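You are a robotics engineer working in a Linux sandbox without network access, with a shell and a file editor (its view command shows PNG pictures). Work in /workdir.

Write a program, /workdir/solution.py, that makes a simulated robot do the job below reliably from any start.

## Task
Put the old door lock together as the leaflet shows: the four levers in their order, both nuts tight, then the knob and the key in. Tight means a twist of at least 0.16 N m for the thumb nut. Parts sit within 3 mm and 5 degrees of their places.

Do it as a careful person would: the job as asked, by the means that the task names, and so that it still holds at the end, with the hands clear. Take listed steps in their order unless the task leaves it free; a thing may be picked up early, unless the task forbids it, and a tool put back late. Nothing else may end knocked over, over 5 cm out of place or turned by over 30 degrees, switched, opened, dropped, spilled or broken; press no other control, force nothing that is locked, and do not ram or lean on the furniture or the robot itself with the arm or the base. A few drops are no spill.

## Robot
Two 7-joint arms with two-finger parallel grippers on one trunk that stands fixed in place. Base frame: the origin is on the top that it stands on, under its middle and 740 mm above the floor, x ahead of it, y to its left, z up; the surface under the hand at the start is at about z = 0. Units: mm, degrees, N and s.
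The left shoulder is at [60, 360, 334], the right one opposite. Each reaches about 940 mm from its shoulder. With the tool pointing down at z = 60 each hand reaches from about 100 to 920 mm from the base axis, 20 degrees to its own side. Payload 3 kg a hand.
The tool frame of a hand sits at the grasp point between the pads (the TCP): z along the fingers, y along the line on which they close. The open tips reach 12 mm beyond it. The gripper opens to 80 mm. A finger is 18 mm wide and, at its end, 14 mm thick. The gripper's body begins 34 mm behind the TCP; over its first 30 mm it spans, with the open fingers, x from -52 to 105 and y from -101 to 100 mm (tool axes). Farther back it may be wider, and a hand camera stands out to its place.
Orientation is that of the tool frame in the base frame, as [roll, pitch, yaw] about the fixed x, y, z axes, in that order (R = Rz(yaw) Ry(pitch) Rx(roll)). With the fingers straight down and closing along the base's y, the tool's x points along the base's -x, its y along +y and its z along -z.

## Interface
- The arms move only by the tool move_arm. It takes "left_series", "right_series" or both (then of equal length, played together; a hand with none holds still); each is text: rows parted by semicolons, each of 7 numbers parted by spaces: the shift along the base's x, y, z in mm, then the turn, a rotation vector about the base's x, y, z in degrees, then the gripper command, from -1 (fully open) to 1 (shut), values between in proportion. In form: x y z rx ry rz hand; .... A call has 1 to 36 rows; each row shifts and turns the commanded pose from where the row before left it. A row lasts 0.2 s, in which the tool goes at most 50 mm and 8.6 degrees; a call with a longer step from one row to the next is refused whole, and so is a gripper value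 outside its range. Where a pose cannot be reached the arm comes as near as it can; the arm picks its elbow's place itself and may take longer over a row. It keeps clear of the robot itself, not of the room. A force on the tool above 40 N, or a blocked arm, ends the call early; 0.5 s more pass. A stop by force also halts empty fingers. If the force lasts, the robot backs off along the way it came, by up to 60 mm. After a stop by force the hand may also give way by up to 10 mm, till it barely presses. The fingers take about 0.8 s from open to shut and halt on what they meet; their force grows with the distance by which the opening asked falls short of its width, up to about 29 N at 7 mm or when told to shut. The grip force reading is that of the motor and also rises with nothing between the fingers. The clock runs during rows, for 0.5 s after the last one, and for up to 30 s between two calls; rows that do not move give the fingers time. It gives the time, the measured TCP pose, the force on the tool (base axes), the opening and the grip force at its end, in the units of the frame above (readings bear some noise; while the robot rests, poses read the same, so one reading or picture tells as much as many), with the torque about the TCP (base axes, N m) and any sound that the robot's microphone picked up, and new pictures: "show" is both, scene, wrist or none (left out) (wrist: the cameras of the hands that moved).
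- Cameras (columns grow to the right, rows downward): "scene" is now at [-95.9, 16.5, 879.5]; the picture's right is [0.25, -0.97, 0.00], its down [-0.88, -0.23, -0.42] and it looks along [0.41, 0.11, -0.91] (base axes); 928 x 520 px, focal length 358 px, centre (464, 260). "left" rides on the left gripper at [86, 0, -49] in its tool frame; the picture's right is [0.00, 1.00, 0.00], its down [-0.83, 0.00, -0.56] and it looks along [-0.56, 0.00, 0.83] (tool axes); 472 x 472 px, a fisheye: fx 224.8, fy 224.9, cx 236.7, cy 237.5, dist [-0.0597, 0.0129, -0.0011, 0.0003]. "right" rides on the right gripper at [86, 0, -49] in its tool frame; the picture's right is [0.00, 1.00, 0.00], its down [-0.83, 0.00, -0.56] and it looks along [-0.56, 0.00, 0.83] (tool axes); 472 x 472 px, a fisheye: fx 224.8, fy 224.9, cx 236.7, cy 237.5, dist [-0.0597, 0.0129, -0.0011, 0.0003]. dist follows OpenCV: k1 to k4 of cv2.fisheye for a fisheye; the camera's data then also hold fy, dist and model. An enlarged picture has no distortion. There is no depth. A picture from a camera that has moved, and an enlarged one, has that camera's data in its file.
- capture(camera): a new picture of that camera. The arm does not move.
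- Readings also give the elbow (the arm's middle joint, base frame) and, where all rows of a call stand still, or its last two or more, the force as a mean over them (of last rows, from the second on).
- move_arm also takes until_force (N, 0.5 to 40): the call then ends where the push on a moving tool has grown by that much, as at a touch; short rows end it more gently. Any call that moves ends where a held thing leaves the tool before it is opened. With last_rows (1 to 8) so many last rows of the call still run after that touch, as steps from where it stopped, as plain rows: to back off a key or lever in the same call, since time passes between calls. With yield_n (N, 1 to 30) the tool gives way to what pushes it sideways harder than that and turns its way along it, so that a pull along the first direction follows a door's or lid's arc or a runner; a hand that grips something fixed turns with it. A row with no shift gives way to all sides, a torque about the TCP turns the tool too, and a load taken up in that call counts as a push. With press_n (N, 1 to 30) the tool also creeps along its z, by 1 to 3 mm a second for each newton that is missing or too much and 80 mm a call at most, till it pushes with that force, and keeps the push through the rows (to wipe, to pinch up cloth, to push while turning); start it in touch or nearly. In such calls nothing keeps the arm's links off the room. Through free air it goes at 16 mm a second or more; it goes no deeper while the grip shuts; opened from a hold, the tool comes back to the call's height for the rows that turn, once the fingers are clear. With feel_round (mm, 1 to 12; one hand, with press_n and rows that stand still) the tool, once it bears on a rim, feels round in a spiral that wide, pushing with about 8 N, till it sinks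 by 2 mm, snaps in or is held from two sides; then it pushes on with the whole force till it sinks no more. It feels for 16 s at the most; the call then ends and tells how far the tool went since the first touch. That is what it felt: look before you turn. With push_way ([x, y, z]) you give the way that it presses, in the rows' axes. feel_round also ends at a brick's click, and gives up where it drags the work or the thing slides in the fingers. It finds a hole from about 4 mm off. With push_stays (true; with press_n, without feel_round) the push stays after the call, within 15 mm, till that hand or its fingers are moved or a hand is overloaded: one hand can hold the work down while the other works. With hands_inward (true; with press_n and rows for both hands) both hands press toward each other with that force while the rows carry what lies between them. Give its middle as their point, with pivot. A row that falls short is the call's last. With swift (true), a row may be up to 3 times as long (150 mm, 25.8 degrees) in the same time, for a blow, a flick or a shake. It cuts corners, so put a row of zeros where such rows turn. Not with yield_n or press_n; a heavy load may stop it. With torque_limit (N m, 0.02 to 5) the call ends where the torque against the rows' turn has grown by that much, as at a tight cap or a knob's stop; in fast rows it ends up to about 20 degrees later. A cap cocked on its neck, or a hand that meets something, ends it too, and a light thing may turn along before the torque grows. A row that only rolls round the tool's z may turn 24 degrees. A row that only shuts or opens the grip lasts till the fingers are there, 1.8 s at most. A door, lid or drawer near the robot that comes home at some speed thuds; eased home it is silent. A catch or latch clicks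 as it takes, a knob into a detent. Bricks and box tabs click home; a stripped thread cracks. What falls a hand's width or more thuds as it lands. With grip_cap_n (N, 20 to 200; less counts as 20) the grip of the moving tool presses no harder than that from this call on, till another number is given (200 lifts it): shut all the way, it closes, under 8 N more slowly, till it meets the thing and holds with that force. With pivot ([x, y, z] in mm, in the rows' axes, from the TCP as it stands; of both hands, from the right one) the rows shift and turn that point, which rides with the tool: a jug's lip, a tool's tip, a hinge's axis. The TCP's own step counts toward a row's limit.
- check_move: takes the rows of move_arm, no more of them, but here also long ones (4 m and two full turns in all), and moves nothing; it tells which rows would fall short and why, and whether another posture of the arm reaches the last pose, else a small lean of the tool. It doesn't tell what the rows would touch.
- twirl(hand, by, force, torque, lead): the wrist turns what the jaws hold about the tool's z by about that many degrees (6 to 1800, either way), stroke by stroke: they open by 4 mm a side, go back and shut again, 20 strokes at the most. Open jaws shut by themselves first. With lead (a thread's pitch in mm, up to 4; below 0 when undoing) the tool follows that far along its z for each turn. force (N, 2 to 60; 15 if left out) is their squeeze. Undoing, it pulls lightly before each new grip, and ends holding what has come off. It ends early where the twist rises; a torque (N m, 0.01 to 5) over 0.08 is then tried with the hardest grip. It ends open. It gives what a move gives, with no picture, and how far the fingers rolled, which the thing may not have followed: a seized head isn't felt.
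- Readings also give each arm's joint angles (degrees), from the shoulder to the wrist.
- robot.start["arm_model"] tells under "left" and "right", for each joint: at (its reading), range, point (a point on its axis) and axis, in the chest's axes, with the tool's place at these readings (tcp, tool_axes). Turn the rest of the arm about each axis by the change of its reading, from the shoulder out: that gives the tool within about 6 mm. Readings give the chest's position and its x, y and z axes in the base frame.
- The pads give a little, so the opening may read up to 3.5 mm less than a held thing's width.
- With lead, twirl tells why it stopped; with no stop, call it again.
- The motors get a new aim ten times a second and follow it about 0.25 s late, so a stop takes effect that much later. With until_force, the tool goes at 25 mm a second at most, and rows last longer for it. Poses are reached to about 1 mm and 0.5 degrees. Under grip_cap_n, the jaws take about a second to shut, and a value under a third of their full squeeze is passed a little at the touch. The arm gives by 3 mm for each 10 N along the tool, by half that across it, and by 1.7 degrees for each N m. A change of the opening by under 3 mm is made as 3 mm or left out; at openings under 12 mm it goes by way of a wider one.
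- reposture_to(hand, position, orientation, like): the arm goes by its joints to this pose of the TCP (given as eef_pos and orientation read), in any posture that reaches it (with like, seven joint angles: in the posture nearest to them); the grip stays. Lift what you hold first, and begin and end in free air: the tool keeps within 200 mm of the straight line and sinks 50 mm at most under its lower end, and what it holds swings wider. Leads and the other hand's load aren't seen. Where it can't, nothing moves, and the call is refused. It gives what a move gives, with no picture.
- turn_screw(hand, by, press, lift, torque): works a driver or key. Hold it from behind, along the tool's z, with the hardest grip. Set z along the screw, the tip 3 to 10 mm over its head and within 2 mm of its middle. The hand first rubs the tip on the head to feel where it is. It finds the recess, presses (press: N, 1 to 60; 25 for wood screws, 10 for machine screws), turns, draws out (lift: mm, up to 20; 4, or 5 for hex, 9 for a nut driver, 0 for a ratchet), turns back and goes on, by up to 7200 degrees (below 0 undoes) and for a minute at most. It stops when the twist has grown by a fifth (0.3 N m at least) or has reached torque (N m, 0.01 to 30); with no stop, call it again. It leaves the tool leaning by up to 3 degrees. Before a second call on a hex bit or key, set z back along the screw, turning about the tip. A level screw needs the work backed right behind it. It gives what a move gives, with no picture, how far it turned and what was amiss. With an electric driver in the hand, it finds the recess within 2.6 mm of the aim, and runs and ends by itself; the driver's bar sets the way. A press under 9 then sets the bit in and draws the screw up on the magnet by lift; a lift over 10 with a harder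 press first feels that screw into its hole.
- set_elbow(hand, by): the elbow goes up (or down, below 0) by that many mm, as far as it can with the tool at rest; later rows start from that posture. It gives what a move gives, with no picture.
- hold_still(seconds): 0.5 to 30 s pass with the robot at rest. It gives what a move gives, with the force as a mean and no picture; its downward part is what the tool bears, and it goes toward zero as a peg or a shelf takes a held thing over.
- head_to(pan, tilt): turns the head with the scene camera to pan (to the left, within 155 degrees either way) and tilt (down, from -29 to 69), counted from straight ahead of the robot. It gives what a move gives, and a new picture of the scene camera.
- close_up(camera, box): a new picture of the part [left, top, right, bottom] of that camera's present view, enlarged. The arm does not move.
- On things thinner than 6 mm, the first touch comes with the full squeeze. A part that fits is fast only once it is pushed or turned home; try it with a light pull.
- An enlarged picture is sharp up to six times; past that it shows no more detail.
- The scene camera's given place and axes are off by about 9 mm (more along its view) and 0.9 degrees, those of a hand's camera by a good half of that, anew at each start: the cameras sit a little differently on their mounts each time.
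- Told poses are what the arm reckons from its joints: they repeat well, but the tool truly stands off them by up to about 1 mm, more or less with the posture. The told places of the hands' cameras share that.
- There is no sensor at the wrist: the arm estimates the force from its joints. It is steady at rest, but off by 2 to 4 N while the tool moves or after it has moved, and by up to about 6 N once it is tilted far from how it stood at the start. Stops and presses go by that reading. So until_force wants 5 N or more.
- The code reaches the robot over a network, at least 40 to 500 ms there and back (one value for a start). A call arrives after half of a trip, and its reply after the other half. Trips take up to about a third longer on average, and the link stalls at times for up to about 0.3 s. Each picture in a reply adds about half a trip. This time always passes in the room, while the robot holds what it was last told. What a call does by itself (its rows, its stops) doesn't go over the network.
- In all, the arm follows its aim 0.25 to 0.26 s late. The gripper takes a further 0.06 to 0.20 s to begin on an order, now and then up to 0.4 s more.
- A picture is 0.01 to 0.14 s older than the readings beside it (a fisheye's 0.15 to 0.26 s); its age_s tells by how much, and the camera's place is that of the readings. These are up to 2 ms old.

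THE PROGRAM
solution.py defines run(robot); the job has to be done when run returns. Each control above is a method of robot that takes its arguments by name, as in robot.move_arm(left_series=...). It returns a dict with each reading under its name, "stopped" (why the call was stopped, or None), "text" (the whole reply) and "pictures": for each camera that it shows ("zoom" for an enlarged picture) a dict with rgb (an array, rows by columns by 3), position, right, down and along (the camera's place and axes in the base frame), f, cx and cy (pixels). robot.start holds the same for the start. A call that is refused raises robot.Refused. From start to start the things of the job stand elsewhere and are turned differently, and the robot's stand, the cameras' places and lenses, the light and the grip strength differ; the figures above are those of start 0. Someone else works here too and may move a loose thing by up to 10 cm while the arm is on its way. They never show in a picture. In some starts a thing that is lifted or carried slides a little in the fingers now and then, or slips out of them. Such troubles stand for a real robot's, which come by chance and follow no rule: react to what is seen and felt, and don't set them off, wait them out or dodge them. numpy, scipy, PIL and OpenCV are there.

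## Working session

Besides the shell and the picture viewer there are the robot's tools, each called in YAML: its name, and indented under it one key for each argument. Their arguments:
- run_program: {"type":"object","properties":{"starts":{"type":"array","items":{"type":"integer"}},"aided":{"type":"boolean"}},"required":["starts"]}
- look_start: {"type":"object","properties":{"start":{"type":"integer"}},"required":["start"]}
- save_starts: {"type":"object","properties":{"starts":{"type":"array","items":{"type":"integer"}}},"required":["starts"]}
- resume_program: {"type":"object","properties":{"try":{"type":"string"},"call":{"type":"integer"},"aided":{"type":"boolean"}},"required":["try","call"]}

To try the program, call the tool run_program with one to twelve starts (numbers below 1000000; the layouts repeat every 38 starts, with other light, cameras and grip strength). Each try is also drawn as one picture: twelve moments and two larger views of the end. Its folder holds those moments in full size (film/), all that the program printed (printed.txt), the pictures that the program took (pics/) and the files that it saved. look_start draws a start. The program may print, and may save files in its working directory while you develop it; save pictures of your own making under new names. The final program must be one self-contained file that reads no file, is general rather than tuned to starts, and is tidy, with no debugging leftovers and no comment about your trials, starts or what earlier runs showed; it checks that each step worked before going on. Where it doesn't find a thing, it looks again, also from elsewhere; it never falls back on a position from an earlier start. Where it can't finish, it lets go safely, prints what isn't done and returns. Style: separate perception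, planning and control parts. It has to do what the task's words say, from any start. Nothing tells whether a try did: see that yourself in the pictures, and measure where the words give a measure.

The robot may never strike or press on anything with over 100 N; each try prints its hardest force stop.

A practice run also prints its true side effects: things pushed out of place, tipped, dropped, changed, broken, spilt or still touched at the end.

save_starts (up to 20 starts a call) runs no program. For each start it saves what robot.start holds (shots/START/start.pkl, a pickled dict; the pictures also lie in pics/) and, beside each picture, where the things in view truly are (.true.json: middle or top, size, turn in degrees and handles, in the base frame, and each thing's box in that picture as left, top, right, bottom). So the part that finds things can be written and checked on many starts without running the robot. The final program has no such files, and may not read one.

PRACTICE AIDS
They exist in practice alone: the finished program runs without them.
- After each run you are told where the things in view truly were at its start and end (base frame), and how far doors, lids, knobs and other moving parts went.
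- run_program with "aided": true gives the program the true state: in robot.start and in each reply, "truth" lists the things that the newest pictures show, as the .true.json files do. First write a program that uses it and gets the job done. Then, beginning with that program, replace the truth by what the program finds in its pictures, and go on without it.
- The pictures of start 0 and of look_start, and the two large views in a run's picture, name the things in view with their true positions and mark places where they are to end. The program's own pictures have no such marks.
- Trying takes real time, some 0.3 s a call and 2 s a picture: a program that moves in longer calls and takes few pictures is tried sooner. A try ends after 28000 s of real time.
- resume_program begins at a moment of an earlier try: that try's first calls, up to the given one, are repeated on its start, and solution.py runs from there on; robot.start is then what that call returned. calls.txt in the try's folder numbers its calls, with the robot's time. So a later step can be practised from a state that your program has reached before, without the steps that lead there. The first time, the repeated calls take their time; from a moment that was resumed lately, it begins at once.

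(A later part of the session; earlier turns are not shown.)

```bash
cd /workdir; cat src/e_plan.py src/f_ctl.py
```

```text
# ---------------------------------------------------------------------------------------------
# Planning
# ---------------------------------------------------------------------------------------------

class Arm:
    """An arm's joints: where they bring the tool, and which angles bring it to a pose."""
    BALL_RADII = np.array([85, 75, 75, 75, 72, 72, 60, 62, 80, 58])
    LEEWAY = np.array([12, 12, 12, 6, 12, 12, 15])

    def __init__(self, model, chest):
        self.zero = np.array(model['at'], float)
        self.low, self.high = (np.array(model['range'], float) + [3, -3]).T
        self.points = carry(chest, np.array(model['point'], float))
        self.axes = unit(np.array(model['axis'], float)) @ chest[:3, :3].T
        self.tool = shift(*model['tcp'])
        self.tool[:3, :3] = Rotation.from_matrix(np.transpose(model['tool_axes'])).as_matrix()
        self.tool = chest @ self.tool
        self.shoulder = self.points[1]

    def chain(self, postures):
        """For each posture: the tool's pose, a point on each joint's axis, and the axes."""
        angles = np.radians(np.atleast_2d(postures) - self.zero)[..., None, None]
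        turn, offset = np.eye(3), np.zeros((len(angles), 3))
        points, axes = [], []
        for joint, (point, axis) in enumerate(zip(self.points, self.axes)):
            points.append(turn @ point + offset)
            axes.append(turn @ axis + 0 * offset)
            cross = np.cross(np.eye(3), axis)
            turn = turn @ (np.eye(3) + np.sin(angles[:, joint]) * cross
                           + (1 - np.cos(angles[:, joint])) * (cross @ cross))
            offset = points[-1] - turn @ point
        moved = np.tile(np.eye(4), (len(angles), 1, 1))
        moved[:, :3, :3], moved[:, :3, 3] = turn, offset
        return moved @ self.tool, np.stack(points, 1), np.stack(axes, 1)

    def balls(self, postures):
        """The middles of balls that cover the arm from the elbow to the gripper."""
        tools, points, axes = self.chain(postures)
        elbow, wrist = points[:, 3], points[:, 4]
        forearm = [elbow + share * (wrist - elbow) for share in (0, 0.25, 0.5, 0.75)]
        sides = [wrist + 45 * axes[:, 5], wrist - 45 * axes[:, 5]]
        return np.stack(forearm + sides + [carry(tools, -back * Z) for back in (255, 207, 150, 105)], 1)

    def solve(self, goals, postures, rounds=30):
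        """Postures near the given ones that reach the goals, and which of them do."""
        postures = np.clip(np.broadcast_to(postures, (len(goals), 7)), self.low, self.high)
        misses, active = np.full(len(goals), np.inf), np.arange(len(goals))
        for _ in range(rounds):
            if not len(active):
                break
            tools, points, axes = self.chain(postures[active])
            turns = Rotation.from_matrix(goals[active, :3, :3] @ tools[:, :3, :3].transpose(0, 2, 1)).as_rotvec()
            errors = np.hstack([(goals[active, :3, 3] - tools[:, :3, 3]) / 300, turns])
            misses[active] = 300 * norm(errors)
            rates = np.concatenate([np.cross(axes, tools[:, None, :3, 3] - points) / 300, axes], 2)
            wanted = (rates @ errors[..., None])[..., 0]
            free = np.where(wanted > 0, postures[active] < self.high, postures[active] > self.low)
            rates *= np.where(free, 1, 0.1)[..., None]
            weights = np.linalg.solve(rates.transpose(0, 2, 1) @ rates + 1e-3 * np.eye(6), errors[..., None])
            steps = np.degrees(rates @ weights)[..., 0]
            steps *= 25 / np.maximum(np.abs(steps).max(1, keepdims=True), 25)
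            postures[active] = np.clip(postures[active] + steps, self.low, self.high)
            active = active[misses[active] > 0.1]
        return postures, misses < 0.5

    def first_guess(self, goals, swivel):
        """Rough elbow-up postures for the goals, with the elbow swung aside by an angle."""
        wrists = carry(goals, -207 * Z) - self.shoulder
        far = np.clip((norm(wrists[:, :2]) - 300) / 450, 0, 1)[:, None]
        postures = (1 - far) * [0, -12, 0, 160, 0, 25, 0] + far * [0, 55, 0, 70, 0, 55, 0]
        postures[:, 0] = np.sign(self.axes[0, 2]) * np.degrees(np.arctan2(wrists[:, 1], wrists[:, 0])) - swivel
        postures[:, 2] = swivel
        tools, _, axes = self.chain(postures)
        relative = inverse(tools) @ goals
        twist = np.degrees(np.arctan2(relative[:, 1, 0] - relative[:, 0, 1], relative[:, 0, 0] + relative[:, 1, 1]))
        middle = (self.low[6] + self.high[6]) / 2
        postures[:, 6] = (twist * np.sign(np.sum(axes[:, 6] * tools[:, :3, 2], 1)) - middle + 180) % 360 - 180 + middle
        return postures

    def strain(self, postures):
        """How awkward postures are: near the joints' ends, twisted, or with the wrist straight."""
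        leeway = np.minimum(postures - self.low, self.high - postures)
        return (soft_step(leeway, self.LEEWAY, 0).sum(1) * 1.5 + soft_step(postures[:, 5], 16, 4) * 1.5
                + soft_step(postures[:, 3], 55, 20) * 2 + (np.abs(postures[:, 2]) + np.abs(postures[:, 4])) / 100)


class Room:
    """What one arm has to keep clear of: the table, some things and the other arm."""

    def __init__(self, things, other_arm):
        self.points = np.concatenate([carry(thing.pose, thing.shape.cloud) for thing in things])
        self.tree = cKDTree(self.points)
        self.other_arm = other_arm

    def margin(self, points, radii=0.0):
        """How far points, or balls, stay off everything; the least along the last axis."""
        middles, sizes = self.other_arm
        free = np.minimum(self.tree.query(points, distance_upper_bound=np.max(radii) + 40)[0], points[..., 2])
        for middle, size in zip(middles, sizes):
            free = np.minimum(free, norm(points - middle) - size)
        return (free - radii).min(-1)

    def gripper_margin(self, tools, openings):
        margins = np.zeros(len(tools))
        for some in np.array_split(np.arange(len(tools)), len(tools) // 24 + 1) if len(tools) else ():
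            middle = tools[some, :3, 3].mean(0)
            distances = norm(self.points - middle) - norm(tools[some, :3, 3] - middle).max()
            lowest = carry(tools[some], lattice((-52, 107), (-101, 101), (-34,)))[..., 2].min()
            near = (distances < 55 + openings[some].max() / 2) | ((distances < 190) & (self.points[:, 2] > lowest - 10))
            margins[some] = gripper_clearance(tools[some], openings[some], self.points[near])
        return margins


# A hand holding a thing: the tool's pose in the thing's frame, the thing's pose, and the hold before.
Hold = namedtuple('Hold', 'hand grip width cost pose posture before', defaults=(None, None, None))
# Where a held thing goes next: to its 'seat', to the 'table' or into the other 'hand' (which takes it by `then`).
Plan = namedtuple('Plan', 'where hold then', defaults=(None,))

STANDOFF = 65.0
TABLE_SPARE, SEAT_SPARE = 4.0, 1.8


def other_hand(hand):
    return HANDS[1 - HANDS.index(hand)]


def cheapest(holds, count):
    return sorted(holds, key=lambda hold: hold.cost)[:count]


class Planner:
    def __init__(self, body, scene):
        self.body, self.scene, self.arms = body, scene, body.arms
        self.parks = {hand: self.station(hand, 300, 560, 570) for hand in HANDS}

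    def station(self, hand, x, aside, z):
        """A tool pose and posture high over the table, from which the camera looks down at it."""
        arm, side = self.arms[hand], np.sign(self.arms[hand].shoulder[1])
        tool = yaw(np.clip(side * (aside - 360) / 12, -15, 15)) @ pitch(198)
        tool[:3, 3] = [x, side * aside, z] - tool[:3, :3] @ self.body.cameras[hand].mount[:3, 3]
        return tool, arm.solve(tool[None], arm.first_guess(tool[None], 0))[0][0]

    def room(self, hand, without=None, as_it_stands=False):
        """The room of one arm. The other one counts as parked, unless it holds something."""
        other = other_hand(hand)
        posture = self.body.posture(other) if as_it_stands or other in self.body.loads else self.parks[other][1]
        gripper = carry(self.arms[other].chain(posture)[0][0], [(0, -60, -70), (0, 60, -70), (70, 0, -65), (0, 0, -15)])
        balls = (np.concatenate([self.arms[other].balls(posture)[0], gripper]), [*Arm.BALL_RADII, 50, 50, 42, 30])
        return Room(self.scene.others(without), balls)

    def stances(self, hand, tools, room, shifts=()):
        """For each tool pose a posture that is clear of the room and can shift the tool so; and its cost."""
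        arm = self.arms[hand]
        postures, costs = np.zeros((len(tools), 7)), np.full(len(tools), np.inf)
        within = norm(carry(tools, -207 * Z) - arm.shoulder) < 810
        for swivel in (0, 40, -40, 80, -80):
            open_ = np.flatnonzero(within & (costs > 2.5))
            if not len(open_):
                break
            found, reached = arm.solve(tools[open_], arm.first_guess(tools[open_], swivel))
            open_, found = open_[reached], found[reached]
            cost = self._stance_costs(arm, found, room)
            for by in shifts:
                goals = tools[open_]
                goals[:, :3, 3] += np.broadcast_to(by, (len(tools), 3))[open_]
                shifted, reached = arm.solve(goals, found)
                reached &= np.abs(shifted - found).max(1, initial=0) < 35
                cost = np.where(reached, np.maximum(cost, self._stance_costs(arm, shifted, room)), np.inf)
            better = cost < costs[open_]
            postures[open_[better]], costs[open_[better]] = found[better], cost[better]
        return postures, costs

    @staticmethod
    def _stance_costs(arm, postures, room):
        if not len(postures):
            return np.zeros(0)
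        margins = room.margin(arm.balls(postures), Arm.BALL_RADII)
        return np.where(margins > 0, arm.strain(postures) + 2 * soft_step(margins, 30, 0), np.inf)

    def holds(self, thing, poses, offers, spare, keep=400, least=0.4, slant=62):
        """For each pose of a thing, the offered holds that are possible there, the cheapest first."""
        results = [[] for _ in poses]
        for hand in HANDS:
            mine = [offer for offer in offers if offer.hand == hand]
            if not mine or not len(poses):
                continue
            room = self.room(hand, thing)
            tools = poses[:, None] @ np.array([offer.grip for offer in mine])
            openings = np.array([offer.width + 2 * spare for offer in mine])
            slants = 180 - lean(tools)
            costs = np.array([offer.cost for offer in mine]) + slants / 15
            costs[(slants > slant) | (gripper_height(tools, openings) < least - 0.1)] = np.inf
            costs[np.argsort(np.argsort(costs, 1), 1) >= keep] = np.inf
            where, which = np.nonzero(np.isfinite(costs))
            margins = room.gripper_margin(tools[where, which], openings[which])
            where, which, margins = where[margins > least], which[margins > least], margins[margins > least]
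            tools = tools[where, which]
            postures, strains = self.stances(hand, tools, room, (STANDOFF * Z, -STANDOFF * tools[:, :3, 2]))
            costs = costs[where, which] + strains + soft_step(margins, 4, 0) + self._blindness(hand, tools, room)
            for k in np.flatnonzero(np.isfinite(costs)):
                offer = mine[which[k]]
                results[where[k]].append(Hold(hand, offer.grip, offer.width, costs[k], poses[where[k]],
                                              postures[k], offer))
        return [cheapest(holds, keep) for holds in results]

    def _blindness(self, hand, tools, room):
        """A cost for tool poses from which something blocks the camera's sight of what is below the fingers."""
        eye = self.body.cameras[hand].mount[:3, 3]
        sight = carry(tools, eye + np.linspace(0.2, 0.7, 10)[:, None] * (45 * Z - eye))
        return 2.0 * ((room.tree.query(sight, distance_upper_bound=6)[0] < 6) & (sight[..., 2] > 52)).any(-1)

    @staticmethod
    def offers(thing):
        return [Hold(hand, *grip) for hand in HANDS for grip in thing.kind.grips]

    def takes(self, thing):
        """The holds by which a lying thing can be taken, and the room that they leave beside it."""
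        for spare in (TABLE_SPARE, SEAT_SPARE):
            holds = self.holds(thing, thing.pose[None], self.offers(thing), spare)[0]
            if holds:
                return holds, spare
        return [], 0

    def table_poses(self, thing, rests, count=5):
        """Poses on a few free places of the table."""
        taken = np.concatenate([carry(other.pose, other.shape.cloud) for other in self.scene.others(thing)]
                               + [self.scene.cluttered])
        places = lattice(np.arange(150, 600, 20), np.arange(-560, 561, 20))
        low, high = np.reshape(self.scene.table, (2, 2)).T
        places = places[np.minimum(places - low, high - places).min(1) > thing.shape.radius + 70]
        free = cKDTree(taken[taken[:, 2] < 150, :2]).query(places)[0] - thing.shape.radius
        costs = norm((places - [400, 0]) * [1, 0.7]) / 100 + 4 * soft_step(free, 70, 10) + np.where(free < 10, np.inf, 0)
        poses = []
        for _ in range(count):
            best = costs.argmin()
            if np.isfinite(costs[best]):
                poses += [shift(*places[best]) @ yaw(angle) @ shift(*-carry(rest, thing.shape.middle)[:2]) @ rest
                          for rest in rests for angle in range(0, 360, 30)]
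            costs[norm(places - places[best]) < 110] = np.inf
        return np.array(poses)

    def plan(self, thing, takes, seats=None, slant=50, least=0.4):
        """Where to bring a thing that is taken by one of the holds: to one of its seats if that can be
        done at once, otherwise to where it can be gripped anew. With no seats it is only laid aside."""
        kind, fitting = thing.kind, []
        if seats is not None:
            direct = sum(self.holds(thing, seats, takes, SEAT_SPARE, 60, least, slant), [])
            if direct:
                return Plan('seat', cheapest(direct, 1)[0])
            fitting = sum(self.holds(thing, seats, self.offers(thing), SEAT_SPARE, 60, slant=slant), [])
        upright = self.table_poses(thing, kind.rests[:1])
        downs = self.holds(thing, upright, takes, TABLE_SPARE, 5, least)
        ups = self.holds(thing, upright, fitting, TABLE_SPARE, 5) if fitting else downs
        both = [(down[0].cost + up[0].cost, down[0]) for down, up in zip(downs, ups) if down and up]
        if both:
            return Plan('table', min(both, key=lambda pair: pair[0])[1])
        if fitting:
            onward = [hold._replace(cost=hold.cost + 4) for holds in self.holds(
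                thing, upright[::2], self.offers(thing), TABLE_SPARE, 6) for hold in holds]
            plan = self.handover(thing, takes, fitting + onward)
            if plan:
                return plan
        anyhow = sum(self.holds(thing, self.table_poses(thing, kind.rests, 3), takes, TABLE_SPARE, 3, least), [])
        if not anyhow:
            raise Trouble(f'there is no way to bring the {thing.name} anywhere')
        return Plan('table', cheapest(anyhow, 1)[0])

    def handover(self, thing, takes, wanted):
        """A pose in the air at which the other hand can take the thing over by a wanted hold."""
        wanted = {(hold.hand, hold.grip.tobytes()): hold for hold in cheapest(wanted, len(wanted))[::-1]}.values()
        pairs = sorted(((give, take) for give in cheapest(takes, 60) for take in wanted if give.hand != take.hand),
                       key=lambda pair: pair[0].cost + pair[1].cost)
        apart = (pair for pair in pairs if self._grippers_apart(*pair))
        turns = Rotation.random(150, random_state=0).as_matrix()
        poses = np.tile(shift(340, 0, 300), (len(turns), 1, 1))
        poses[:, :3, :3] = turns
        poses = poses @ shift(*-thing.shape.middle)
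        for give, take in itertools.islice(apart, 8):
            giving, costs = self.stances(give.hand, poses @ give.grip, self.room(give.hand, thing),
                                         [-STANDOFF * (poses @ give.grip)[:, :3, 2]])
            taking, more = self.stances(take.hand, poses @ take.grip, self.room(take.hand, thing),
                                        [-STANDOFF * (poses @ take.grip)[:, :3, 2]])
            for k in np.argsort(costs + more)[:10]:
                balls = self.arms[give.hand].balls(giving[k])[0], self.arms[take.hand].balls(taking[k])[0]
                gaps = norm(balls[0][:, None] - balls[1]) - Arm.BALL_RADII[:, None] - Arm.BALL_RADII
                if np.isfinite(costs[k] + more[k]) and gaps.min() > 15:
                    return Plan('hand', Hold(give.hand, give.grip, give.width, costs[k], poses[k], giving[k], give),
                                take._replace(pose=poses[k], posture=taking[k]))
        return None

    @staticmethod
    def _grippers_apart(first, second):
        for one, two in ((first, second), (second, first)):
            points = np.concatenate([gripper_shape(round(two.width + 4 * TABLE_SPARE)).points, CAMERA_HOUSING.points])
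            if gripper_clearance(one.grip, one.width + 4 * TABLE_SPARE, carry(two.grip, points)) < 12:
                return False
        return True

    def viewpoint(self, target, distance, earlier=(), hands=HANDS, slant=20, turned=False):
        """A hand, tool pose and posture whose camera sees a point from another side than the earlier views."""
        best = None
        for hand in hands:
            mount, room = self.body.cameras[hand].mount, self.room(hand)
            tools = np.array([yaw(turn) @ pitch(180 + tilt) for turn in range(0, 360, 30)
                              for tilt in (34, 17, 0, -15) for _ in range(3)])
            aims = np.array([roll(up)[:3, 2] for up in (0, 17, 34)] * (len(tools) // 3))
            sights = np.einsum('nij,nj->ni', (tools @ mount)[:, :3, :3], aims)
            tools[:, :3, 3] = target - distance * sights - tools[:, :3, :3] @ mount[:3, 3]
            rays = target - np.linspace(70, distance - 20, 14)[:, None] * sights[:, None]
            swept = carry(tools, self._hand_points(FULL_OPENING))
            usable = (room.margin(rays) > 12) & (room.margin(swept) > 25) & (swept[..., 2].min(1) > self.scene.ceiling)
            tools, sights, aims = tools[usable], sights[usable], aims[usable]
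            postures, costs = self.stances(hand, tools, room)
            costs += np.abs(np.degrees(np.arccos(np.clip(-sights[:, 2], -1, 1))) - slant) / 15 + 3 * (1 - aims[:, 2])
            costs += norm((postures - self.body.posture(hand)) * [1, 1, 1, 1, 1, 1, 0.5]) / 80
            for view in earlier:
                costs += 6 * soft_step(norm(sights - unit(target - view.eye)), 0.6, 0)
                if turned and view.camera is self.body.cameras[hand]:
                    costs += 8 * soft_step(turn_between(tools, view.tool), 90, 0)
            if len(costs) and np.isfinite(costs.min()) and (best is None or costs.min() < best[0]):
                best = costs.min(), hand, tools[costs.argmin()], postures[costs.argmin()]
        if best is None:
            raise NoWay('no camera can be brought to look there')
        return best[1:]

    @staticmethod
    def _hand_points(opening):
        return np.concatenate([thinned(gripper_shape(round(opening)).points, 130), thinned(CAMERA_HOUSING.points, 24)])

    def route(self, hand, goal):
        """Postures that lead an arm, and what it holds, clear of everything to the goal posture."""
        held, grip = self.body.loads.get(hand, (None, None))
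        arm, room, start = self.arms[hand], self.room(hand, held, as_it_stands=True), self.body.posture(hand)
        points = self._hand_points(self.body.opening(hand))
        if held:
            points = np.concatenate([points, carry(inverse(grip), thinned(held.shape.points, 80))])

        def leeway(postures):
            swept = carry(arm.chain(postures)[0], points)
            return np.column_stack([room.margin(swept), room.margin(arm.balls(postures), Arm.BALL_RADII),
                                    swept[..., 2].min(1)])

        def between(first, second, stride):
            return np.linspace(first, second, int(np.abs(second - first).max() / stride) + 2)[1:]

        needed = np.minimum([25, 15, self.scene.ceiling], leeway([start, goal]).min(0) - [2, 2, 6])
        stops = [start, goal, *self._stops(arm, start, goal)]
        queue, done = [(0.0, [0])], set()
        while queue:
            length, path = heapq.heappop(queue)
            if path[-1] in done or (len(path) > 1 and np.any(
                    leeway(between(stops[path[-2]], stops[path[-1]], 2)) < needed)):
                continue
            if path[-1] == 1:
                return [posture for a, b in zip(path, path[1:]) for posture in between(stops[a], stops[b], 110)]
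            done.add(path[-1])
            for k in set(range(len(stops))) - done:
                heapq.heappush(queue, (length + 30 + norm(stops[k] - stops[path[-1]]), path + [k]))
        raise NoWay(f'the {hand} arm has no clear way')

    @staticmethod
    def _stops(arm, start, goal):
        """Postures for a detour: above both ends, and drawn in and up at several bearings."""
        stops = []
        for end in (start, goal):
            tool = arm.chain(end)[0][0]
            raised_, reached = arm.solve(np.array([shift(x, 0, z) @ tool for x, z in (
                (0, 50), (0, 120), (0, 220), (-90, 60), (90, 90))]), end)
            stops += list(raised_[reached])
        for share, wrist in itertools.product((0, 0.5, 1), (start[6], goal[6])):
            bearing = (1 - share) * (start[0] + start[2]) + share * (goal[0] + goal[2])
            stops += [np.array([bearing, lean_, 0, bend, 0, 180 + lean_ - bend, wrist])
                      for lean_, bend in ((-15, 130), (-8, 150))]
        return stops


# ---------------------------------------------------------------------------------------------
# Control
# ---------------------------------------------------------------------------------------------

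class Slip(Trouble):
    def __init__(self, thing):
        super().__init__(f'the {thing.name} slipped out of the fingers')
        thing.inspected = False


class Body:
    """The robot: its readings, moves, grippers and hand cameras."""
    TOUCH = 6.0

    def __init__(self, robot):
        self.robot, self.state = robot, robot.start
        chest = shift(*self.state['chest position'])
        chest[:3, :3] = Rotation.from_matrix(np.transpose(self.state['chest axes'])).as_matrix()
        self.arms = {hand: Arm(self.state['arm_model'][hand], chest) for hand in HANDS}
        self.cameras = {hand: Camera(self.state['pictures'][hand], self.tool(hand)) for hand in HANDS}
        self.commands = dict.fromkeys(HANDS, -1.0)
        self.loads, self.gaps = {}, {}

    def tool(self, hand):
        pose = shift(*self.state[f'{hand}_eef_pos'])
        pose[:3, :3] = Rotation.from_euler('xyz', self.state[f'{hand}_orientation'], degrees=True).as_matrix()
        return pose

    def posture(self, hand):
        return np.array(self.state[f'{hand}_joint angles'], float)

    def opening(self, hand):
        return float(self.state[f'{hand}_finger_gap'])

    def call(self, control, **arguments):
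        """Calls one of the robot's controls and keeps its readings."""
        try:
            reply = getattr(self.robot, control)(**arguments)
        except self.robot.Refused as refusal:
            raise Trouble(f'{control} was refused: {refusal}') from None
        self.state = {**self.state, **reply}
        for hand, (thing, grip) in list(self.loads.items()):
            if self.opening(hand) < self.gaps[hand] - max(2.5, 0.25 * self.gaps[hand]):
                del self.loads[hand]
                raise Slip(thing)
            thing.pose = self.tool(hand) @ inverse(grip)
        return reply

    def bear(self, hand, thing):
        """Notes that a thing, as it is now, rides with a hand."""
        self.loads[hand] = thing, inverse(thing.pose) @ self.tool(hand)
        self.gaps[hand] = self.opening(hand)

    def rows(self, hand, steps, **options):
        """Plays rows of shift and turn; tells why they were stopped, if they were."""
        text = ';'.join(' '.join(f'{value:.3f}' for value in (*step, self.commands[hand])) for step in steps)
        return self.call('move_arm', **{f'{hand}_series': text}, **options)['stopped']

    def glide(self, hand, goal, pace=30.0, **options):
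        """Moves the tool straight to a pose, by `pace` mm a row; tells why it was stopped, if it was."""
        step = step_between(self.tool(hand), goal)
        count = int(np.clip(np.ceil(max(norm(step[:3]) / pace, norm(step[3:]) / 6)), 1, 36))
        return self.rows(hand, [step / count] * count, **options)

    def feel_to(self, hand, goal, pace=4.5, force=TOUCH):
        """Moves slowly to a pose; tells whether something was touched on the way."""
        return bool(self.glide(hand, goal, pace, until_force=force))

    def rise(self, hand, by):
        self.glide(hand, shift(z=by) @ self.tool(hand), 15)

    def settle(self, hand, goal, point, tolerance):
        """Corrects the tool till a point that rides with it is within the tolerance of where it should be."""
        for _ in range(6):
            tool = self.tool(hand)
            miss = carry(goal, point) - carry(tool, point)
            if norm(miss * [1, 1, 0.4]) < tolerance and turn_between(tool, goal) < 0.7:
                break
            if turn_between(tool, goal) >= 0.7:
                self.glide(hand, goal, 3)
            else:
                self.glide(hand, shift(*miss) @ tool, 3)

    def swing(self, hand, tool, posture):
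        angles = Rotation.from_matrix(tool[:3, :3]).as_euler('xyz', degrees=True)
        reply = self.call('reposture_to', hand=hand, position=tool[:3, 3].tolist(), orientation=angles.tolist(),
                          like=posture.tolist())
        if reply['stopped']:
            raise Trouble(f'the {hand} arm was stopped: {reply["stopped"]}')

    def set_opening(self, hand, opening):
        command = float(np.clip(1 - 2 * opening / FULL_OPENING, -1, 1))
        if command != self.commands[hand]:
            self.commands[hand] = command
            self.rows(hand, [np.zeros(6)])

    def look(self, hand, points, margin):
        """An enlarged picture of some points."""
        camera, tool = self.cameras[hand], self.tool(hand)
        reply = self.call('close_up', camera=hand, box=camera.box(tool, np.atleast_2d(points), margin))
        return View(reply['pictures']['zoom'], camera, tool, self.opening(hand))
```

```bash
cd /workdir; cat src/d_see.py
```

```text
# ---------------------------------------------------------------------------------------------
# Perception
# ---------------------------------------------------------------------------------------------

def camera_pose(picture):
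    pose = shift(*picture['position'])
    axes = np.column_stack([picture['right'], picture['down'], picture['along']])
    pose[:3, :3] = Rotation.from_matrix(axes).as_matrix()
    return pose


class Camera:
    """A hand's fisheye camera, with the correction that its told place needs."""
    WIDEST = 1.25

    def __init__(self, picture, tool):
        self.told = inverse(tool) @ camera_pose(picture)
        self.correction = np.eye(4)
        self.matrix = np.array([[picture['f'], 0, picture['cx']], [0, picture['fy'], picture['cy']], [0, 0, 1.0]])
        self.bend = np.array(picture['dist'], float)

    @property
    def mount(self):
        return self.told @ self.correction

    def box(self, tool, points, margin):
        """The part of the fisheye picture whose enlargement shows the points and a margin round them."""
        seen = carry(inverse(tool @ self.mount), points)
        depth = np.maximum(seen[:, 2:], 20)
        low, high = ((seen[:, :2] - margin) / depth).min(0), ((seen[:, :2] + margin) / depth).max(0)
        low, high = np.clip([low, high], -self.WIDEST, self.WIDEST)
        half = max((high - low).max() / 2, 0.16)
        middle = np.clip((low + high) / 2, half - self.WIDEST, self.WIDEST - half)
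        wanted = np.concatenate([middle - half, middle + half])

        def miss(box):
            corners = cv2.fisheye.undistortPoints(rectangle(*box[[0, 2, 1, 3]])[None], self.matrix, self.bend)[0]
            return np.concatenate([corners.min(0), corners.max(0)]) - wanted

        first = cv2.fisheye.distortPoints(wanted.reshape(1, 2, 2), self.matrix, self.bend).ravel()
        return [int(round(value)) for value in least_squares(miss, first).x]


def soft_step(values, start, end):
    return np.clip((values - start) / (end - start), 0, 1)


def tints(rgb, blur):
    """How bright, how yellow and how ruddy each pixel is."""
    red, green, blue = np.moveaxis(np.log(cv2.GaussianBlur(rgb.astype(np.float32), (0, 0), blur) + 4), -1, 0)
    return green, green - blue, red - green - 0.3 * (green - blue)


def likeness(rgb):
    """For each material, how much each pixel looks like it, from 0 to 255."""
    bright, yellow, ruddy = tints(rgb, 0.7)
    grey, golden, copper = 1 - soft_step(yellow, 0.17, 0.3), soft_step(yellow, 0.48, 0.68), soft_step(ruddy, 0.22, 0.35)
    wood = (1 - grey) * (1 - golden) * (1 - copper)
    light = bright - np.median(bright[wood > 0.5] if np.mean(wood > 0.5) > 0.05 else bright)
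    maps = {'brass': golden * (1 - copper), 'copper': copper, 'wood': wood, 'paper': grey,
            'steel': grey * soft_step(light, -0.75, -0.45), 'white': grey * soft_step(light, -0.45, -0.15),
            'black': grey * soft_step(light, -0.3, -0.6), 'hole': soft_step(light, -0.6, -1.0),
            'iron': soft_step(yellow, 0.22, 0.08) * soft_step(light, 0.1, -0.2),
            'mirror': np.maximum(grey, 0.6 * wood) * soft_step(light, -1.0, -0.7)}
    return {material: (255 * alike).astype(np.uint8) for material, alike in maps.items()}


class View:
    """An enlarged picture, with the pose and the opening of the gripper that took it."""
    DIRECTIONS = 8

    def __init__(self, picture, camera, tool, opening):
        self.camera, self.tool, self.gripper = camera, tool, gripper_shape(round(opening))
        self.told = camera_pose(picture)
        self.focal = picture['f']
        self.centre = np.array([picture['cx'], picture['cy']]) - 0.5
        self.rgb = np.asarray(picture['rgb'])
        self.size = np.array(self.rgb.shape[1::-1])
        self.lab = cv2.GaussianBlur(cv2.cvtColor(self.rgb.astype(np.float32) / 255, cv2.COLOR_RGB2Lab), (0, 0), 0.8)
        self.faint = 0.6 + np.median(norm(np.diff(self.lab, axis=0)))
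        self._spread_edges = {}

    @property
    def pose(self):
        return self.told @ self.camera.correction

    @property
    def eye(self):
        return self.pose[:3, 3]

    def project(self, points):
        """The pixels of points and their depths."""
        seen = carry(inverse(self.pose), points)
        depth = np.maximum(seen[..., 2], 1.0)
        return self.centre + self.focal * seen[..., :2] / depth[..., None], depth

    def inside(self, pixels):
        return np.all((pixels > 3) & (pixels < self.size - 4), -1)

    def shows(self, points, others):
        """Which points lie in the picture, hidden neither by the gripper nor by other things."""
        shown = self.inside(self.project(points)[0])
        for shape, pose in [(self.gripper, self.tool)] + [(thing.shape, thing.pose) for thing in others]:
            local, eye = carry(inverse(pose), points), carry(inverse(pose), self.eye)
            near = shown & (norm(np.cross(unit(local - eye), shape.middle - eye)) < shape.radius)
            if near.any():
                shown[near] = ~shape.hides(local[near], eye)
        return shown

    def open_pixels(self, others):
        """An image that is 255 where the picture shows the table's plane and nothing hides it."""
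        pixels = lattice(np.arange(self.size[1] // 4), np.arange(self.size[0] // 4))[:, ::-1] * 4 + 1.5
        rays = raised((pixels - self.centre) / self.focal, 1) @ self.pose[:3, :3].T
        shown = self.shows(self.eye - rays * self.eye[2] / np.minimum(rays[:, 2:], -0.05), others)
        return cv2.resize(255 * shown.astype(np.uint8).reshape(self.size[::-1] // 4), tuple(self.size))

    def look_up(self, image, pixels, *layers):
        column, row = np.moveaxis(np.clip(np.round(pixels), 0, self.size - 1).astype(int), -1, 0)
        return image[(*layers, row, column)] / 255

    def colours(self):
        return likeness(self.rgb)

    def edges(self):
        """For each direction, how clearly an edge runs that way through each pixel."""
        down, right = np.gradient(self.lab, axis=(0, 1))
        difference, product = np.sum(right ** 2 - down ** 2, -1), np.sum(right * down, -1)
        power = np.hypot(difference, 2 * product)
        along = np.arctan2(2 * product, difference) / 2 + np.pi / 2
        clear = 255 * power / (power + (1.6 * self.faint) ** 2)
        return [(clear * np.cos(along - k * np.pi / self.DIRECTIONS) ** 16).astype(np.uint8)
                for k in range(self.DIRECTIONS)]

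    def edges_within(self, spread):
        if spread not in self._spread_edges:
            disc = cv2.getStructuringElement(cv2.MORPH_ELLIPSE, (2 * spread + 1,) * 2)
            self._spread_edges[spread] = np.array([cv2.blur(cv2.dilate(layer, disc), (spread | 1,) * 2)
                                                   for layer in self.edges])
        return self._spread_edges[spread]


Edges = namedtuple('Edges', 'points normals offsets weights shares pixel')


def shown_edges(view, shape, pose, others):
    seen, _ = shape.edges_seen(carry(inverse(pose), view.eye))
    return seen[view.shows(carry(pose, shape.points[seen]), others)]


def find_edges(view, shape, pose, seen, reach):
    """For the shape's edge points, how far along their normals (base frame) the picture's edges lie."""
    points, tangents = carry(pose, shape.points[seen]), shape.tangents[seen] @ pose[:3, :3].T
    pixels, depth = view.project(points)
    normals = np.cross(unit(points - view.eye), tangents)
    shares, normals = shape.shares[seen] * norm(normals), unit(normals)
    along = unit(view.project(points + 0.1 * tangents)[0] - pixels)
    across = along[:, ::-1] * [-1, 1]
    scale = np.sum((view.project(points + 0.1 * normals)[0] - pixels) * across, 1) / 0.1
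    scale = np.where(np.abs(scale) < 1e-3, 1e-3, scale)
    width = max(reach * np.median(np.abs(scale)), 2.0)
    steps = np.arange(-np.ceil(width) - 1.5, np.ceil(width) + 1.6, 0.5)
    profile = 0
    for aside in (-2, 0, 2):
        grid = ((pixels + aside * along)[:, None] + steps[:, None] * across[:, None]).astype(np.float32)
        profile += cv2.remap(view.lab, grid[..., 0], grid[..., 1], cv2.INTER_LINEAR,
                             borderMode=cv2.BORDER_REPLICATE) / 3
    slope, steps = norm(profile[:, 2:] - profile[:, :-2]), steps[2:-2]
    before, here, after = slope[:, :-2], slope[:, 1:-1], slope[:, 2:]
    appeal = (here > before) * (here >= after) * here / (here + 2 * view.faint) * np.exp(-(steps / width) ** 2)
    best = np.arange(len(seen)), appeal.argmax(1)
    before, here, after, found = before[best], here[best], after[best], appeal[best] > 0
    offsets = steps[best[1]] + found * 0.25 * (before - after) / np.minimum(before - 2 * here + after, -1e-6)
    weights = found * here ** 2 / (here ** 2 + view.faint ** 2)
    return Edges(points, normals, offsets / scale, weights, shares, np.median(depth) / view.focal)


def fit(shape, pose, views, others, slack, reach, frame=None):
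    """The pose near the given one in which the shape's edges lie on those of the views.

    slack tells how far it may have shifted along and turned about the axes of a frame (if none is
    given, those of the base at the shape's middle); reach is how far off its edges may lie."""
    if frame is None:
        frame = shift(*carry(pose, shape.middle))
    start, step = inverse(frame) @ pose, np.zeros(6)
    reaches = [*np.geomspace(max(reach, 0.6), 0.6, 3 + int(2 * np.log(1 + reach))), 0.5]
    for count, reach in enumerate(reaches):
        if count % 3 == 0:
            sights = [(view, shown_edges(view, shape, pose, others)) for view in views]
        moved = frame @ nudged(np.eye(4), step)
        stiffness = np.diag(1 / np.square(slack))
        pull = -stiffness @ step
        for view, seen in sights:
            if len(seen) > 5:
                edges = find_edges(view, shape, pose, seen, reach)
                doubt = 0.1 + 0.3 * edges.pixel
                weights = edges.weights * edges.shares / (1 + (edges.offsets / (0.3 * reach + doubt / 2)) ** 2) ** 2
                weights *= min(1, 60 / edges.shares.sum()) / doubt ** 2
                torque = np.radians(np.cross(edges.points - moved[:3, 3], edges.normals))
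                rates = np.hstack([edges.normals @ frame[:3, :3], torque @ frame[:3, :3]])
                stiffness += rates.T @ (rates * weights[:, None])
                pull += rates.T @ (edges.offsets * weights)
        step += np.linalg.solve(stiffness, pull)
        pose = frame @ nudged(np.eye(4), step) @ start
    return pose


def merit(edges, colours):
    return edges * (0.25 + 0.75 * colours)


def support(shape, pose, view, others):
    """How well a view bears out a pose, from 0 to 1, and which share of the shape it shows."""
    eye = carry(inverse(pose), view.eye)
    seen, skin = shown_edges(view, shape, pose, others), shape.skin_seen(eye)
    if len(seen) < 8 or not len(skin):
        return 0.0, 0.0
    edges = find_edges(view, shape, pose, seen, 0.6)
    close = np.exp(-(edges.offsets / (0.3 + edges.pixel)) ** 2)
    points = carry(pose, shape.skin[skin])
    shown = view.shows(points, others)
    pixels, materials = view.project(points[shown])[0], shape.skin_materials[skin][shown]
    colours = sum(view.look_up(view.colours[material], pixels[materials == material]).sum()
                  for material in set(materials))
    return merit(np.average(edges.weights * close, weights=edges.shares), colours / max(shown.sum(), 1)), shown.mean()


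@functools.lru_cache(maxsize=4096)
def samples_seen(shape, offset):
    """48 edge points and a few points on the faces that show from an eye so far off the shape's middle."""
    eye = shape.middle + offset
    seen, _ = shape.edges_seen(eye)
    lengths = np.cumsum(shape.shares[seen] * norm(np.cross(unit(shape.points[seen] - eye), shape.tangents[seen])))
    return seen[np.searchsorted(lengths, (np.arange(48) + 0.5) / 48 * lengths[-1])], thinned(shape.skin_seen(eye), 32)


def rough_ratings(shape, poses, view, blur):
    """A quick rating of many poses, which forgives `blur` mm."""
    middles = carry(poses, shape.middle)
    pixels, depth = view.project(middles)
    ratings = np.zeros((len(poses), 2))
    within = np.flatnonzero(view.inside(pixels))
    if not len(within):
        return ratings[:, 0]
    maps = view.edges_within(max(1, round(blur * view.focal / np.median(depth[within]))))
    eyes = np.einsum('nji,nj->ni', poses[within, :3, :3], view.eye - middles[within])
    aspects = np.round(3 * unit(eyes)).astype(int) @ [1, 8, 64]
    grain = 2 ** np.round(np.log2(np.median(depth[within]) / 4))
    for aspect in np.unique(aspects):
        group = within[aspects == aspect]
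        seen, skin = samples_seen(shape, tuple(np.round(eyes[aspects == aspect].mean(0) / grain) * grain))
        points = np.concatenate([shape.points[seen], shape.points[seen] + shape.tangents[seen], shape.skin[skin]])
        on_edge, ahead, on_skin = np.split(view.project(carry(poses[group], points))[0], [48, 96], axis=1)
        run = ahead - on_edge
        layers = np.round(np.arctan2(run[..., 1], run[..., 0]) / np.pi * view.DIRECTIONS).astype(int) % view.DIRECTIONS
        ratings[group, 0] = np.where(view.inside(on_edge), view.look_up(maps, on_edge, layers), 0.3).mean(1)
        for material in set(shape.skin_materials[skin]):
            spots = on_skin[:, shape.skin_materials[skin] == material]
            alike = np.where(view.inside(spots), view.look_up(view.colours[material], spots), 0.5)
            ratings[group, 1] += alike.sum(1) / len(skin)
    return merit(*ratings.T)


def belief(shape, pose, views, others):
    """How well the views from the two best places bear out a pose; one that shows little of it counts less."""
    scores = {}
    for view in views:
        score, shown = support(shape, pose, view, others)
        if shown > 0.25:
            place = tuple(np.round(view.tool[:3, 3]))
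            scores[place] = max(scores.get(place, 0), score * soft_step(shown, -0.2, 0.6))
    return np.mean(sorted(scores.values())[-2:]) if scores else 0.0


def sunk_into(shape, pose, others):
    """Whether a shape in this pose would be deep in the table or in other things."""
    points = carry(pose, thinned(shape.skin - 1.2 * shape.skin_normals, 60))
    inside = points[:, 2] < -4
    for thing in others:
        inside |= thing.shape.distance(carry(inverse(thing.pose), points)) < -0.5
    return inside.mean() > 0.2


def lattice(*axes):
    return np.stack(np.meshgrid(*axes, indexing='ij'), -1).reshape(-1, len(axes))


def variants(pose, frame, steps):
    """The pose after each of some steps (shift and turn) that are given in a frame."""
    moves = np.tile(np.eye(4), (len(steps), 1, 1))
    moves[:, :3, :3] = Rotation.from_rotvec(np.radians(steps[:, 3:])).as_matrix()
    moves[:, :3, 3] = steps[:, :3]
    return frame @ moves @ inverse(frame) @ pose


def distinct(shape, poses, ratings, count, apart):
    """The best rated poses, leaving out those that lie close to a better one."""
    order = np.argsort(-ratings)[:3000]
    marks = carry(poses[order], thinned(shape.corners, 8))
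    chosen, left = [], np.arange(len(order))
    while len(left) and len(chosen) < count:
        chosen.append(order[left[0]])
        left = left[norm(marks[left] - marks[left[0]]).max(1) > apart]
    return chosen


def telling_points(shape, rest):
    """A few points on top of a lying shape whose colours set it off from wood, the most telling first."""
    skin = shape.skin_seen(carry(inverse(rest), 1000 * Z))
    skin = skin[shape.skin_materials[skin] != 'wood']
    if not len(skin):
        return []
    points, materials = carry(rest, shape.skin[skin]), shape.skin_materials[skin]
    main = 'brass' if np.mean(materials == 'brass') > 0.2 else max(set(materials), key=list(materials).count)
    chosen = [np.argmin(norm(points - points[materials == main].mean(0)) + 1000 * (materials != main))]
    middles = 0.85 * points + 0.15 * points.mean(0)
    while len(chosen) < 7:
        chosen.append(norm(points[:, None] - points[chosen]).min(1).argmax())
    chosen[1:] = [norm(points - middles[k]).argmin() for k in chosen[1:]]
    return [(points[k], materials[k]) for k in chosen]


def guesses(kind, view, others, area, rests, step):
    """Poses within an area (x0, x1, y0, y1) in which the view shows the kind's colours."""
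    cells = lattice(np.arange(*area[:2], step), np.arange(*area[2:], step), [0])
    angles = np.linspace(0, kind.period, int(np.radians(kind.period) * kind.shape.radius / step) + 1, endpoint=False)
    turns = np.array([yaw(angle) for angle in angles])
    found, likelihoods = [], []
    for rest in rests:
        rest = shift(z=kind.height) @ rest
        marks = telling_points(kind.shape, rest) or [(carry(rest, kind.shape.middle), 'wood')]
        anchor, material = marks[0]
        pixels = view.project(cells + anchor * Z)[0]
        spots = cells[view.inside(pixels) & (view.look_up(view.colours[material], pixels) > 0.65)]
        spots = spots[view.shows(spots + (anchor[2] + 2) * Z, others)]
        turned = turns if np.allclose(rest[2, 2], 1) else np.concatenate(
            [yaw(angle) @ turns for angle in range(0, 360, kind.period)])
        turned = turned @ shift(*-anchor[:2]) @ rest
        likely = np.zeros((len(spots), len(turned)))
        for point, material in marks:
            pixels = view.project(spots[:, None] + carry(turned @ inverse(rest), point))[0]
            likely += np.where(view.inside(pixels), view.look_up(view.colours[material], pixels), 0.5) / len(marks)
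        spot, turn = np.nonzero(likely > 0.5)
        best = np.argsort(-likely[spot, turn])[:40000]
        poses = turned[turn[best]]
        poses[:, :3, 3] += spots[spot[best]]
        found.append(poses)
        likelihoods.append(likely[spot[best], turn[best]])
    return np.concatenate(found)[np.argsort(-np.concatenate(likelihoods))[:40000]]


def polished(kind, pose, view, views, others, step):
    """The poses that a guess from one view leads to, when it is made to fit that view and then all views."""
    shape = kind.shape
    fine = np.linspace(-0.8, 0.8, 5) * step
    poses = variants(pose, shift(*carry(pose, shape.middle)),
                     lattice(fine, fine, [0], [0], [0], np.degrees(fine / shape.radius)))
    pose = poses[rough_ratings(shape, poses, view, step / 3).argmax()]
    if kind.loose:
        sight = unit(view.eye - carry(pose, shape.middle))
        poses = np.array([shift(*sight * by) @ pose for by in np.arange(-20, 36, 1.5) / max(sight[2], 0.5)])
        poses = poses[carry(poses, shape.corners)[..., 2].min(1) > -3]
        pose = poses[sum(rough_ratings(shape, poses, other, step / 3) for other in views).argmax()]
    poses = [pose]
    if kind.leans:
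        frame = shift(*carry(pose, shape.middle)) @ yaw(heading(pose))
        tilted = np.concatenate([shift(*sight * by) @ variants(pose, frame, lattice(
            [0], [0], [0], range(-30, 31, 10), range(-20, 21, 4), [0])) for by in range(-12, 13, 3)])
        poses.append(tilted[sum(rough_ratings(shape, tilted, other, step / 3) for other in views).argmax()])
    return [fit(shape, pose, views, others, kind.slack, step) for pose in poses]


def search(kind, views, others, area, rests, count=5):
    """The poses that a thing of this kind most likely has, as (belief, pose)."""
    step = np.clip(kind.shape.radius / 13, 2.5, 12)
    poses, ratings, sources = [], [], []
    for view in views:
        guessed = guesses(kind, view, others, area, rests, step)
        rated = rough_ratings(kind.shape, guessed, view, 0.6 * step)
        for k in distinct(kind.shape, guessed, rated, 2 * count, 3 * step):
            if not sunk_into(kind.shape, guessed[k], others):
                poses.append(guessed[k])
                ratings.append(rated[k])
                sources.append(view)
    found = []
    for k in distinct(kind.shape, np.array(poses), np.array(ratings), count, 2 * step) if poses else ():
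        near = [view for view in views if view.inside(view.project(carry(poses[k], kind.shape.middle))[0])]
        found += [(belief(kind.shape, pose, near, others), pose)
                  for pose in polished(kind, poses[k], sources[k], near, others, step)
                  if not sunk_into(kind.shape, pose, others)]
    return found


def best_fit(shape, pose, views, others, frame, slack, steps, blur):
    """The best of fits that start from the pose itself and from its most promising variants."""
    poses = variants(pose, frame, steps)
    ratings = sum(rough_ratings(shape, poses, view, blur) for view in views)
    starts = [(pose, 1.0, 1.04)] + [(poses[k], 1.5 * blur, 1.0) for k in distinct(shape, poses, ratings, 2, 2 * blur)]
    fits = [(fit(shape, start, views, others, slack, reach, frame), favour) for start, reach, favour in starts]
    return max(((favour * belief(shape, pose, views, others), pose) for pose, favour in fits), key=lambda item: item[0])


def table_extent(views, others):
    """The rectangle (x0, x1, y0, y1) round the table top: where the views show the tint of the wood ahead."""
    xs, ys = np.arange(-200, 1000, 10), np.arange(-1000, 1001, 10)
    cells = lattice(xs, ys, [0])
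    ahead = np.all(np.abs(cells[:, :2] - [300, 0]) < [200, 400], 1)
    alike, seen = np.zeros((2, len(cells)))
    for view in views:
        pixels, shown = view.project(cells)[0], view.shows(cells, others)
        tint = 255 * view.look_up(np.dstack(tints(view.rgb, 2)[1:]), pixels)
        sample = shown & ahead & (view.look_up(view.colours['wood'], pixels) > 0.5)
        if sample.sum() > 300:
            alike += shown & (norm(tint - np.median(tint[sample], 0)) < 0.11)
            seen += shown
    gain = ((alike - 0.25 * seen) / np.maximum(seen, 1)).reshape(len(xs), len(ys))

    def best_run(values):
        sums = np.concatenate([[0], np.cumsum(values)])
        return slice(*np.unravel_index(np.triu(sums - sums[:, None]).argmax(), (len(sums),) * 2))

    columns = best_run(gain[(xs > 100) & (xs < 500)].sum(0))
    rows = best_run(gain[:, columns].sum(1))
    return (*xs[rows][[0, -1]], *ys[columns][[0, -1]])


def find_leaflet(views, area, others):
    """The leaflet's pose, by where paper borders on wood along its front sheet; and how clearly it does."""
    foot = [(x, 0, 0, -1) for x in np.linspace(-195, 195, 12)]
    sides = [(side * 210, up, side, 0) for side in (1, -1) for up in np.linspace(20, 130, 6)]
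    border = np.array(foot + sides)
    pose, ranges = yaw(-90), [np.arange(*area[:2], 20), np.arange(*area[2:], 20), range(-40, 41, 5)]
    for gap in (16, 7, 3):
        poses = np.array([yaw(angle) @ shift(*-pose[:3, 3]) @ pose for angle in ranges[2]])
        places = pose[:3, 3] + lattice(*ranges[:2], [0])
        contrast, seen = np.zeros((2, len(places), len(poses), len(border)), np.float32)
        for view in views:
            paper, wood = view.colours['paper'], view.colours['wood']
            shown = view.open_pixels(others)
            for k, turned in enumerate(poses):
                inner, outer = (view.project(places[:, None] + carry(turned @ LEAFLET_FACE, raised(
                    border[:, :2] + side * gap * border[:, 2:], 0)))[0] for side in (-1, 1))
                both = view.look_up(shown, inner) * view.look_up(shown, outer)
                contrast[:, k] += both * view.look_up(paper, inner) * view.look_up(wood, outer)
                seen[:, k] += both
        ratings = (contrast / (seen + 0.3)).mean(-1)
        place, turn = np.unravel_index(ratings.argmax(), ratings.shape)
        pose = shift(*places[place]) @ poses[turn]
        ranges = [np.linspace(-1.5, 1.5, 9) * gap] * 2 + [np.linspace(-0.4, 0.4, 9) * gap]
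    return min(2 * ratings.max(), 1), pose


def calibrate(cameras, sightings, pose):
    """Corrects the cameras' mounts so that their sightings (view, pose) of a level thing agree."""
    relative = [(view, inverse(view.pose) @ seen) for view, seen in sightings]

    def unpack(values):
        thing, *mounts = values.reshape(-1, 6)
        return nudged(pose, thing), {camera: nudged(np.eye(4), mount) for camera, mount in zip(cameras, mounts)}

    def misfit(values):
        thing, corrections = unpack(values)
        misses = [step_between(thing, view.told @ corrections[view.camera] @ seen) / [0.6, 0.6, 0.6, 0.3, 0.3, 0.2]
                  for view, seen in relative]
        slack = [30, 30, 0.3, 0.1, 0.1, 5] + [6, 6, 6, 0.7, 0.7, 0.7] * len(cameras)
        return np.concatenate([*misses, values / slack])

    pose, corrections = unpack(least_squares(misfit, np.zeros(6 + 6 * len(cameras)), loss='soft_l1').x)
    for camera, correction in corrections.items():
        camera.correction = correction
    return pose
```

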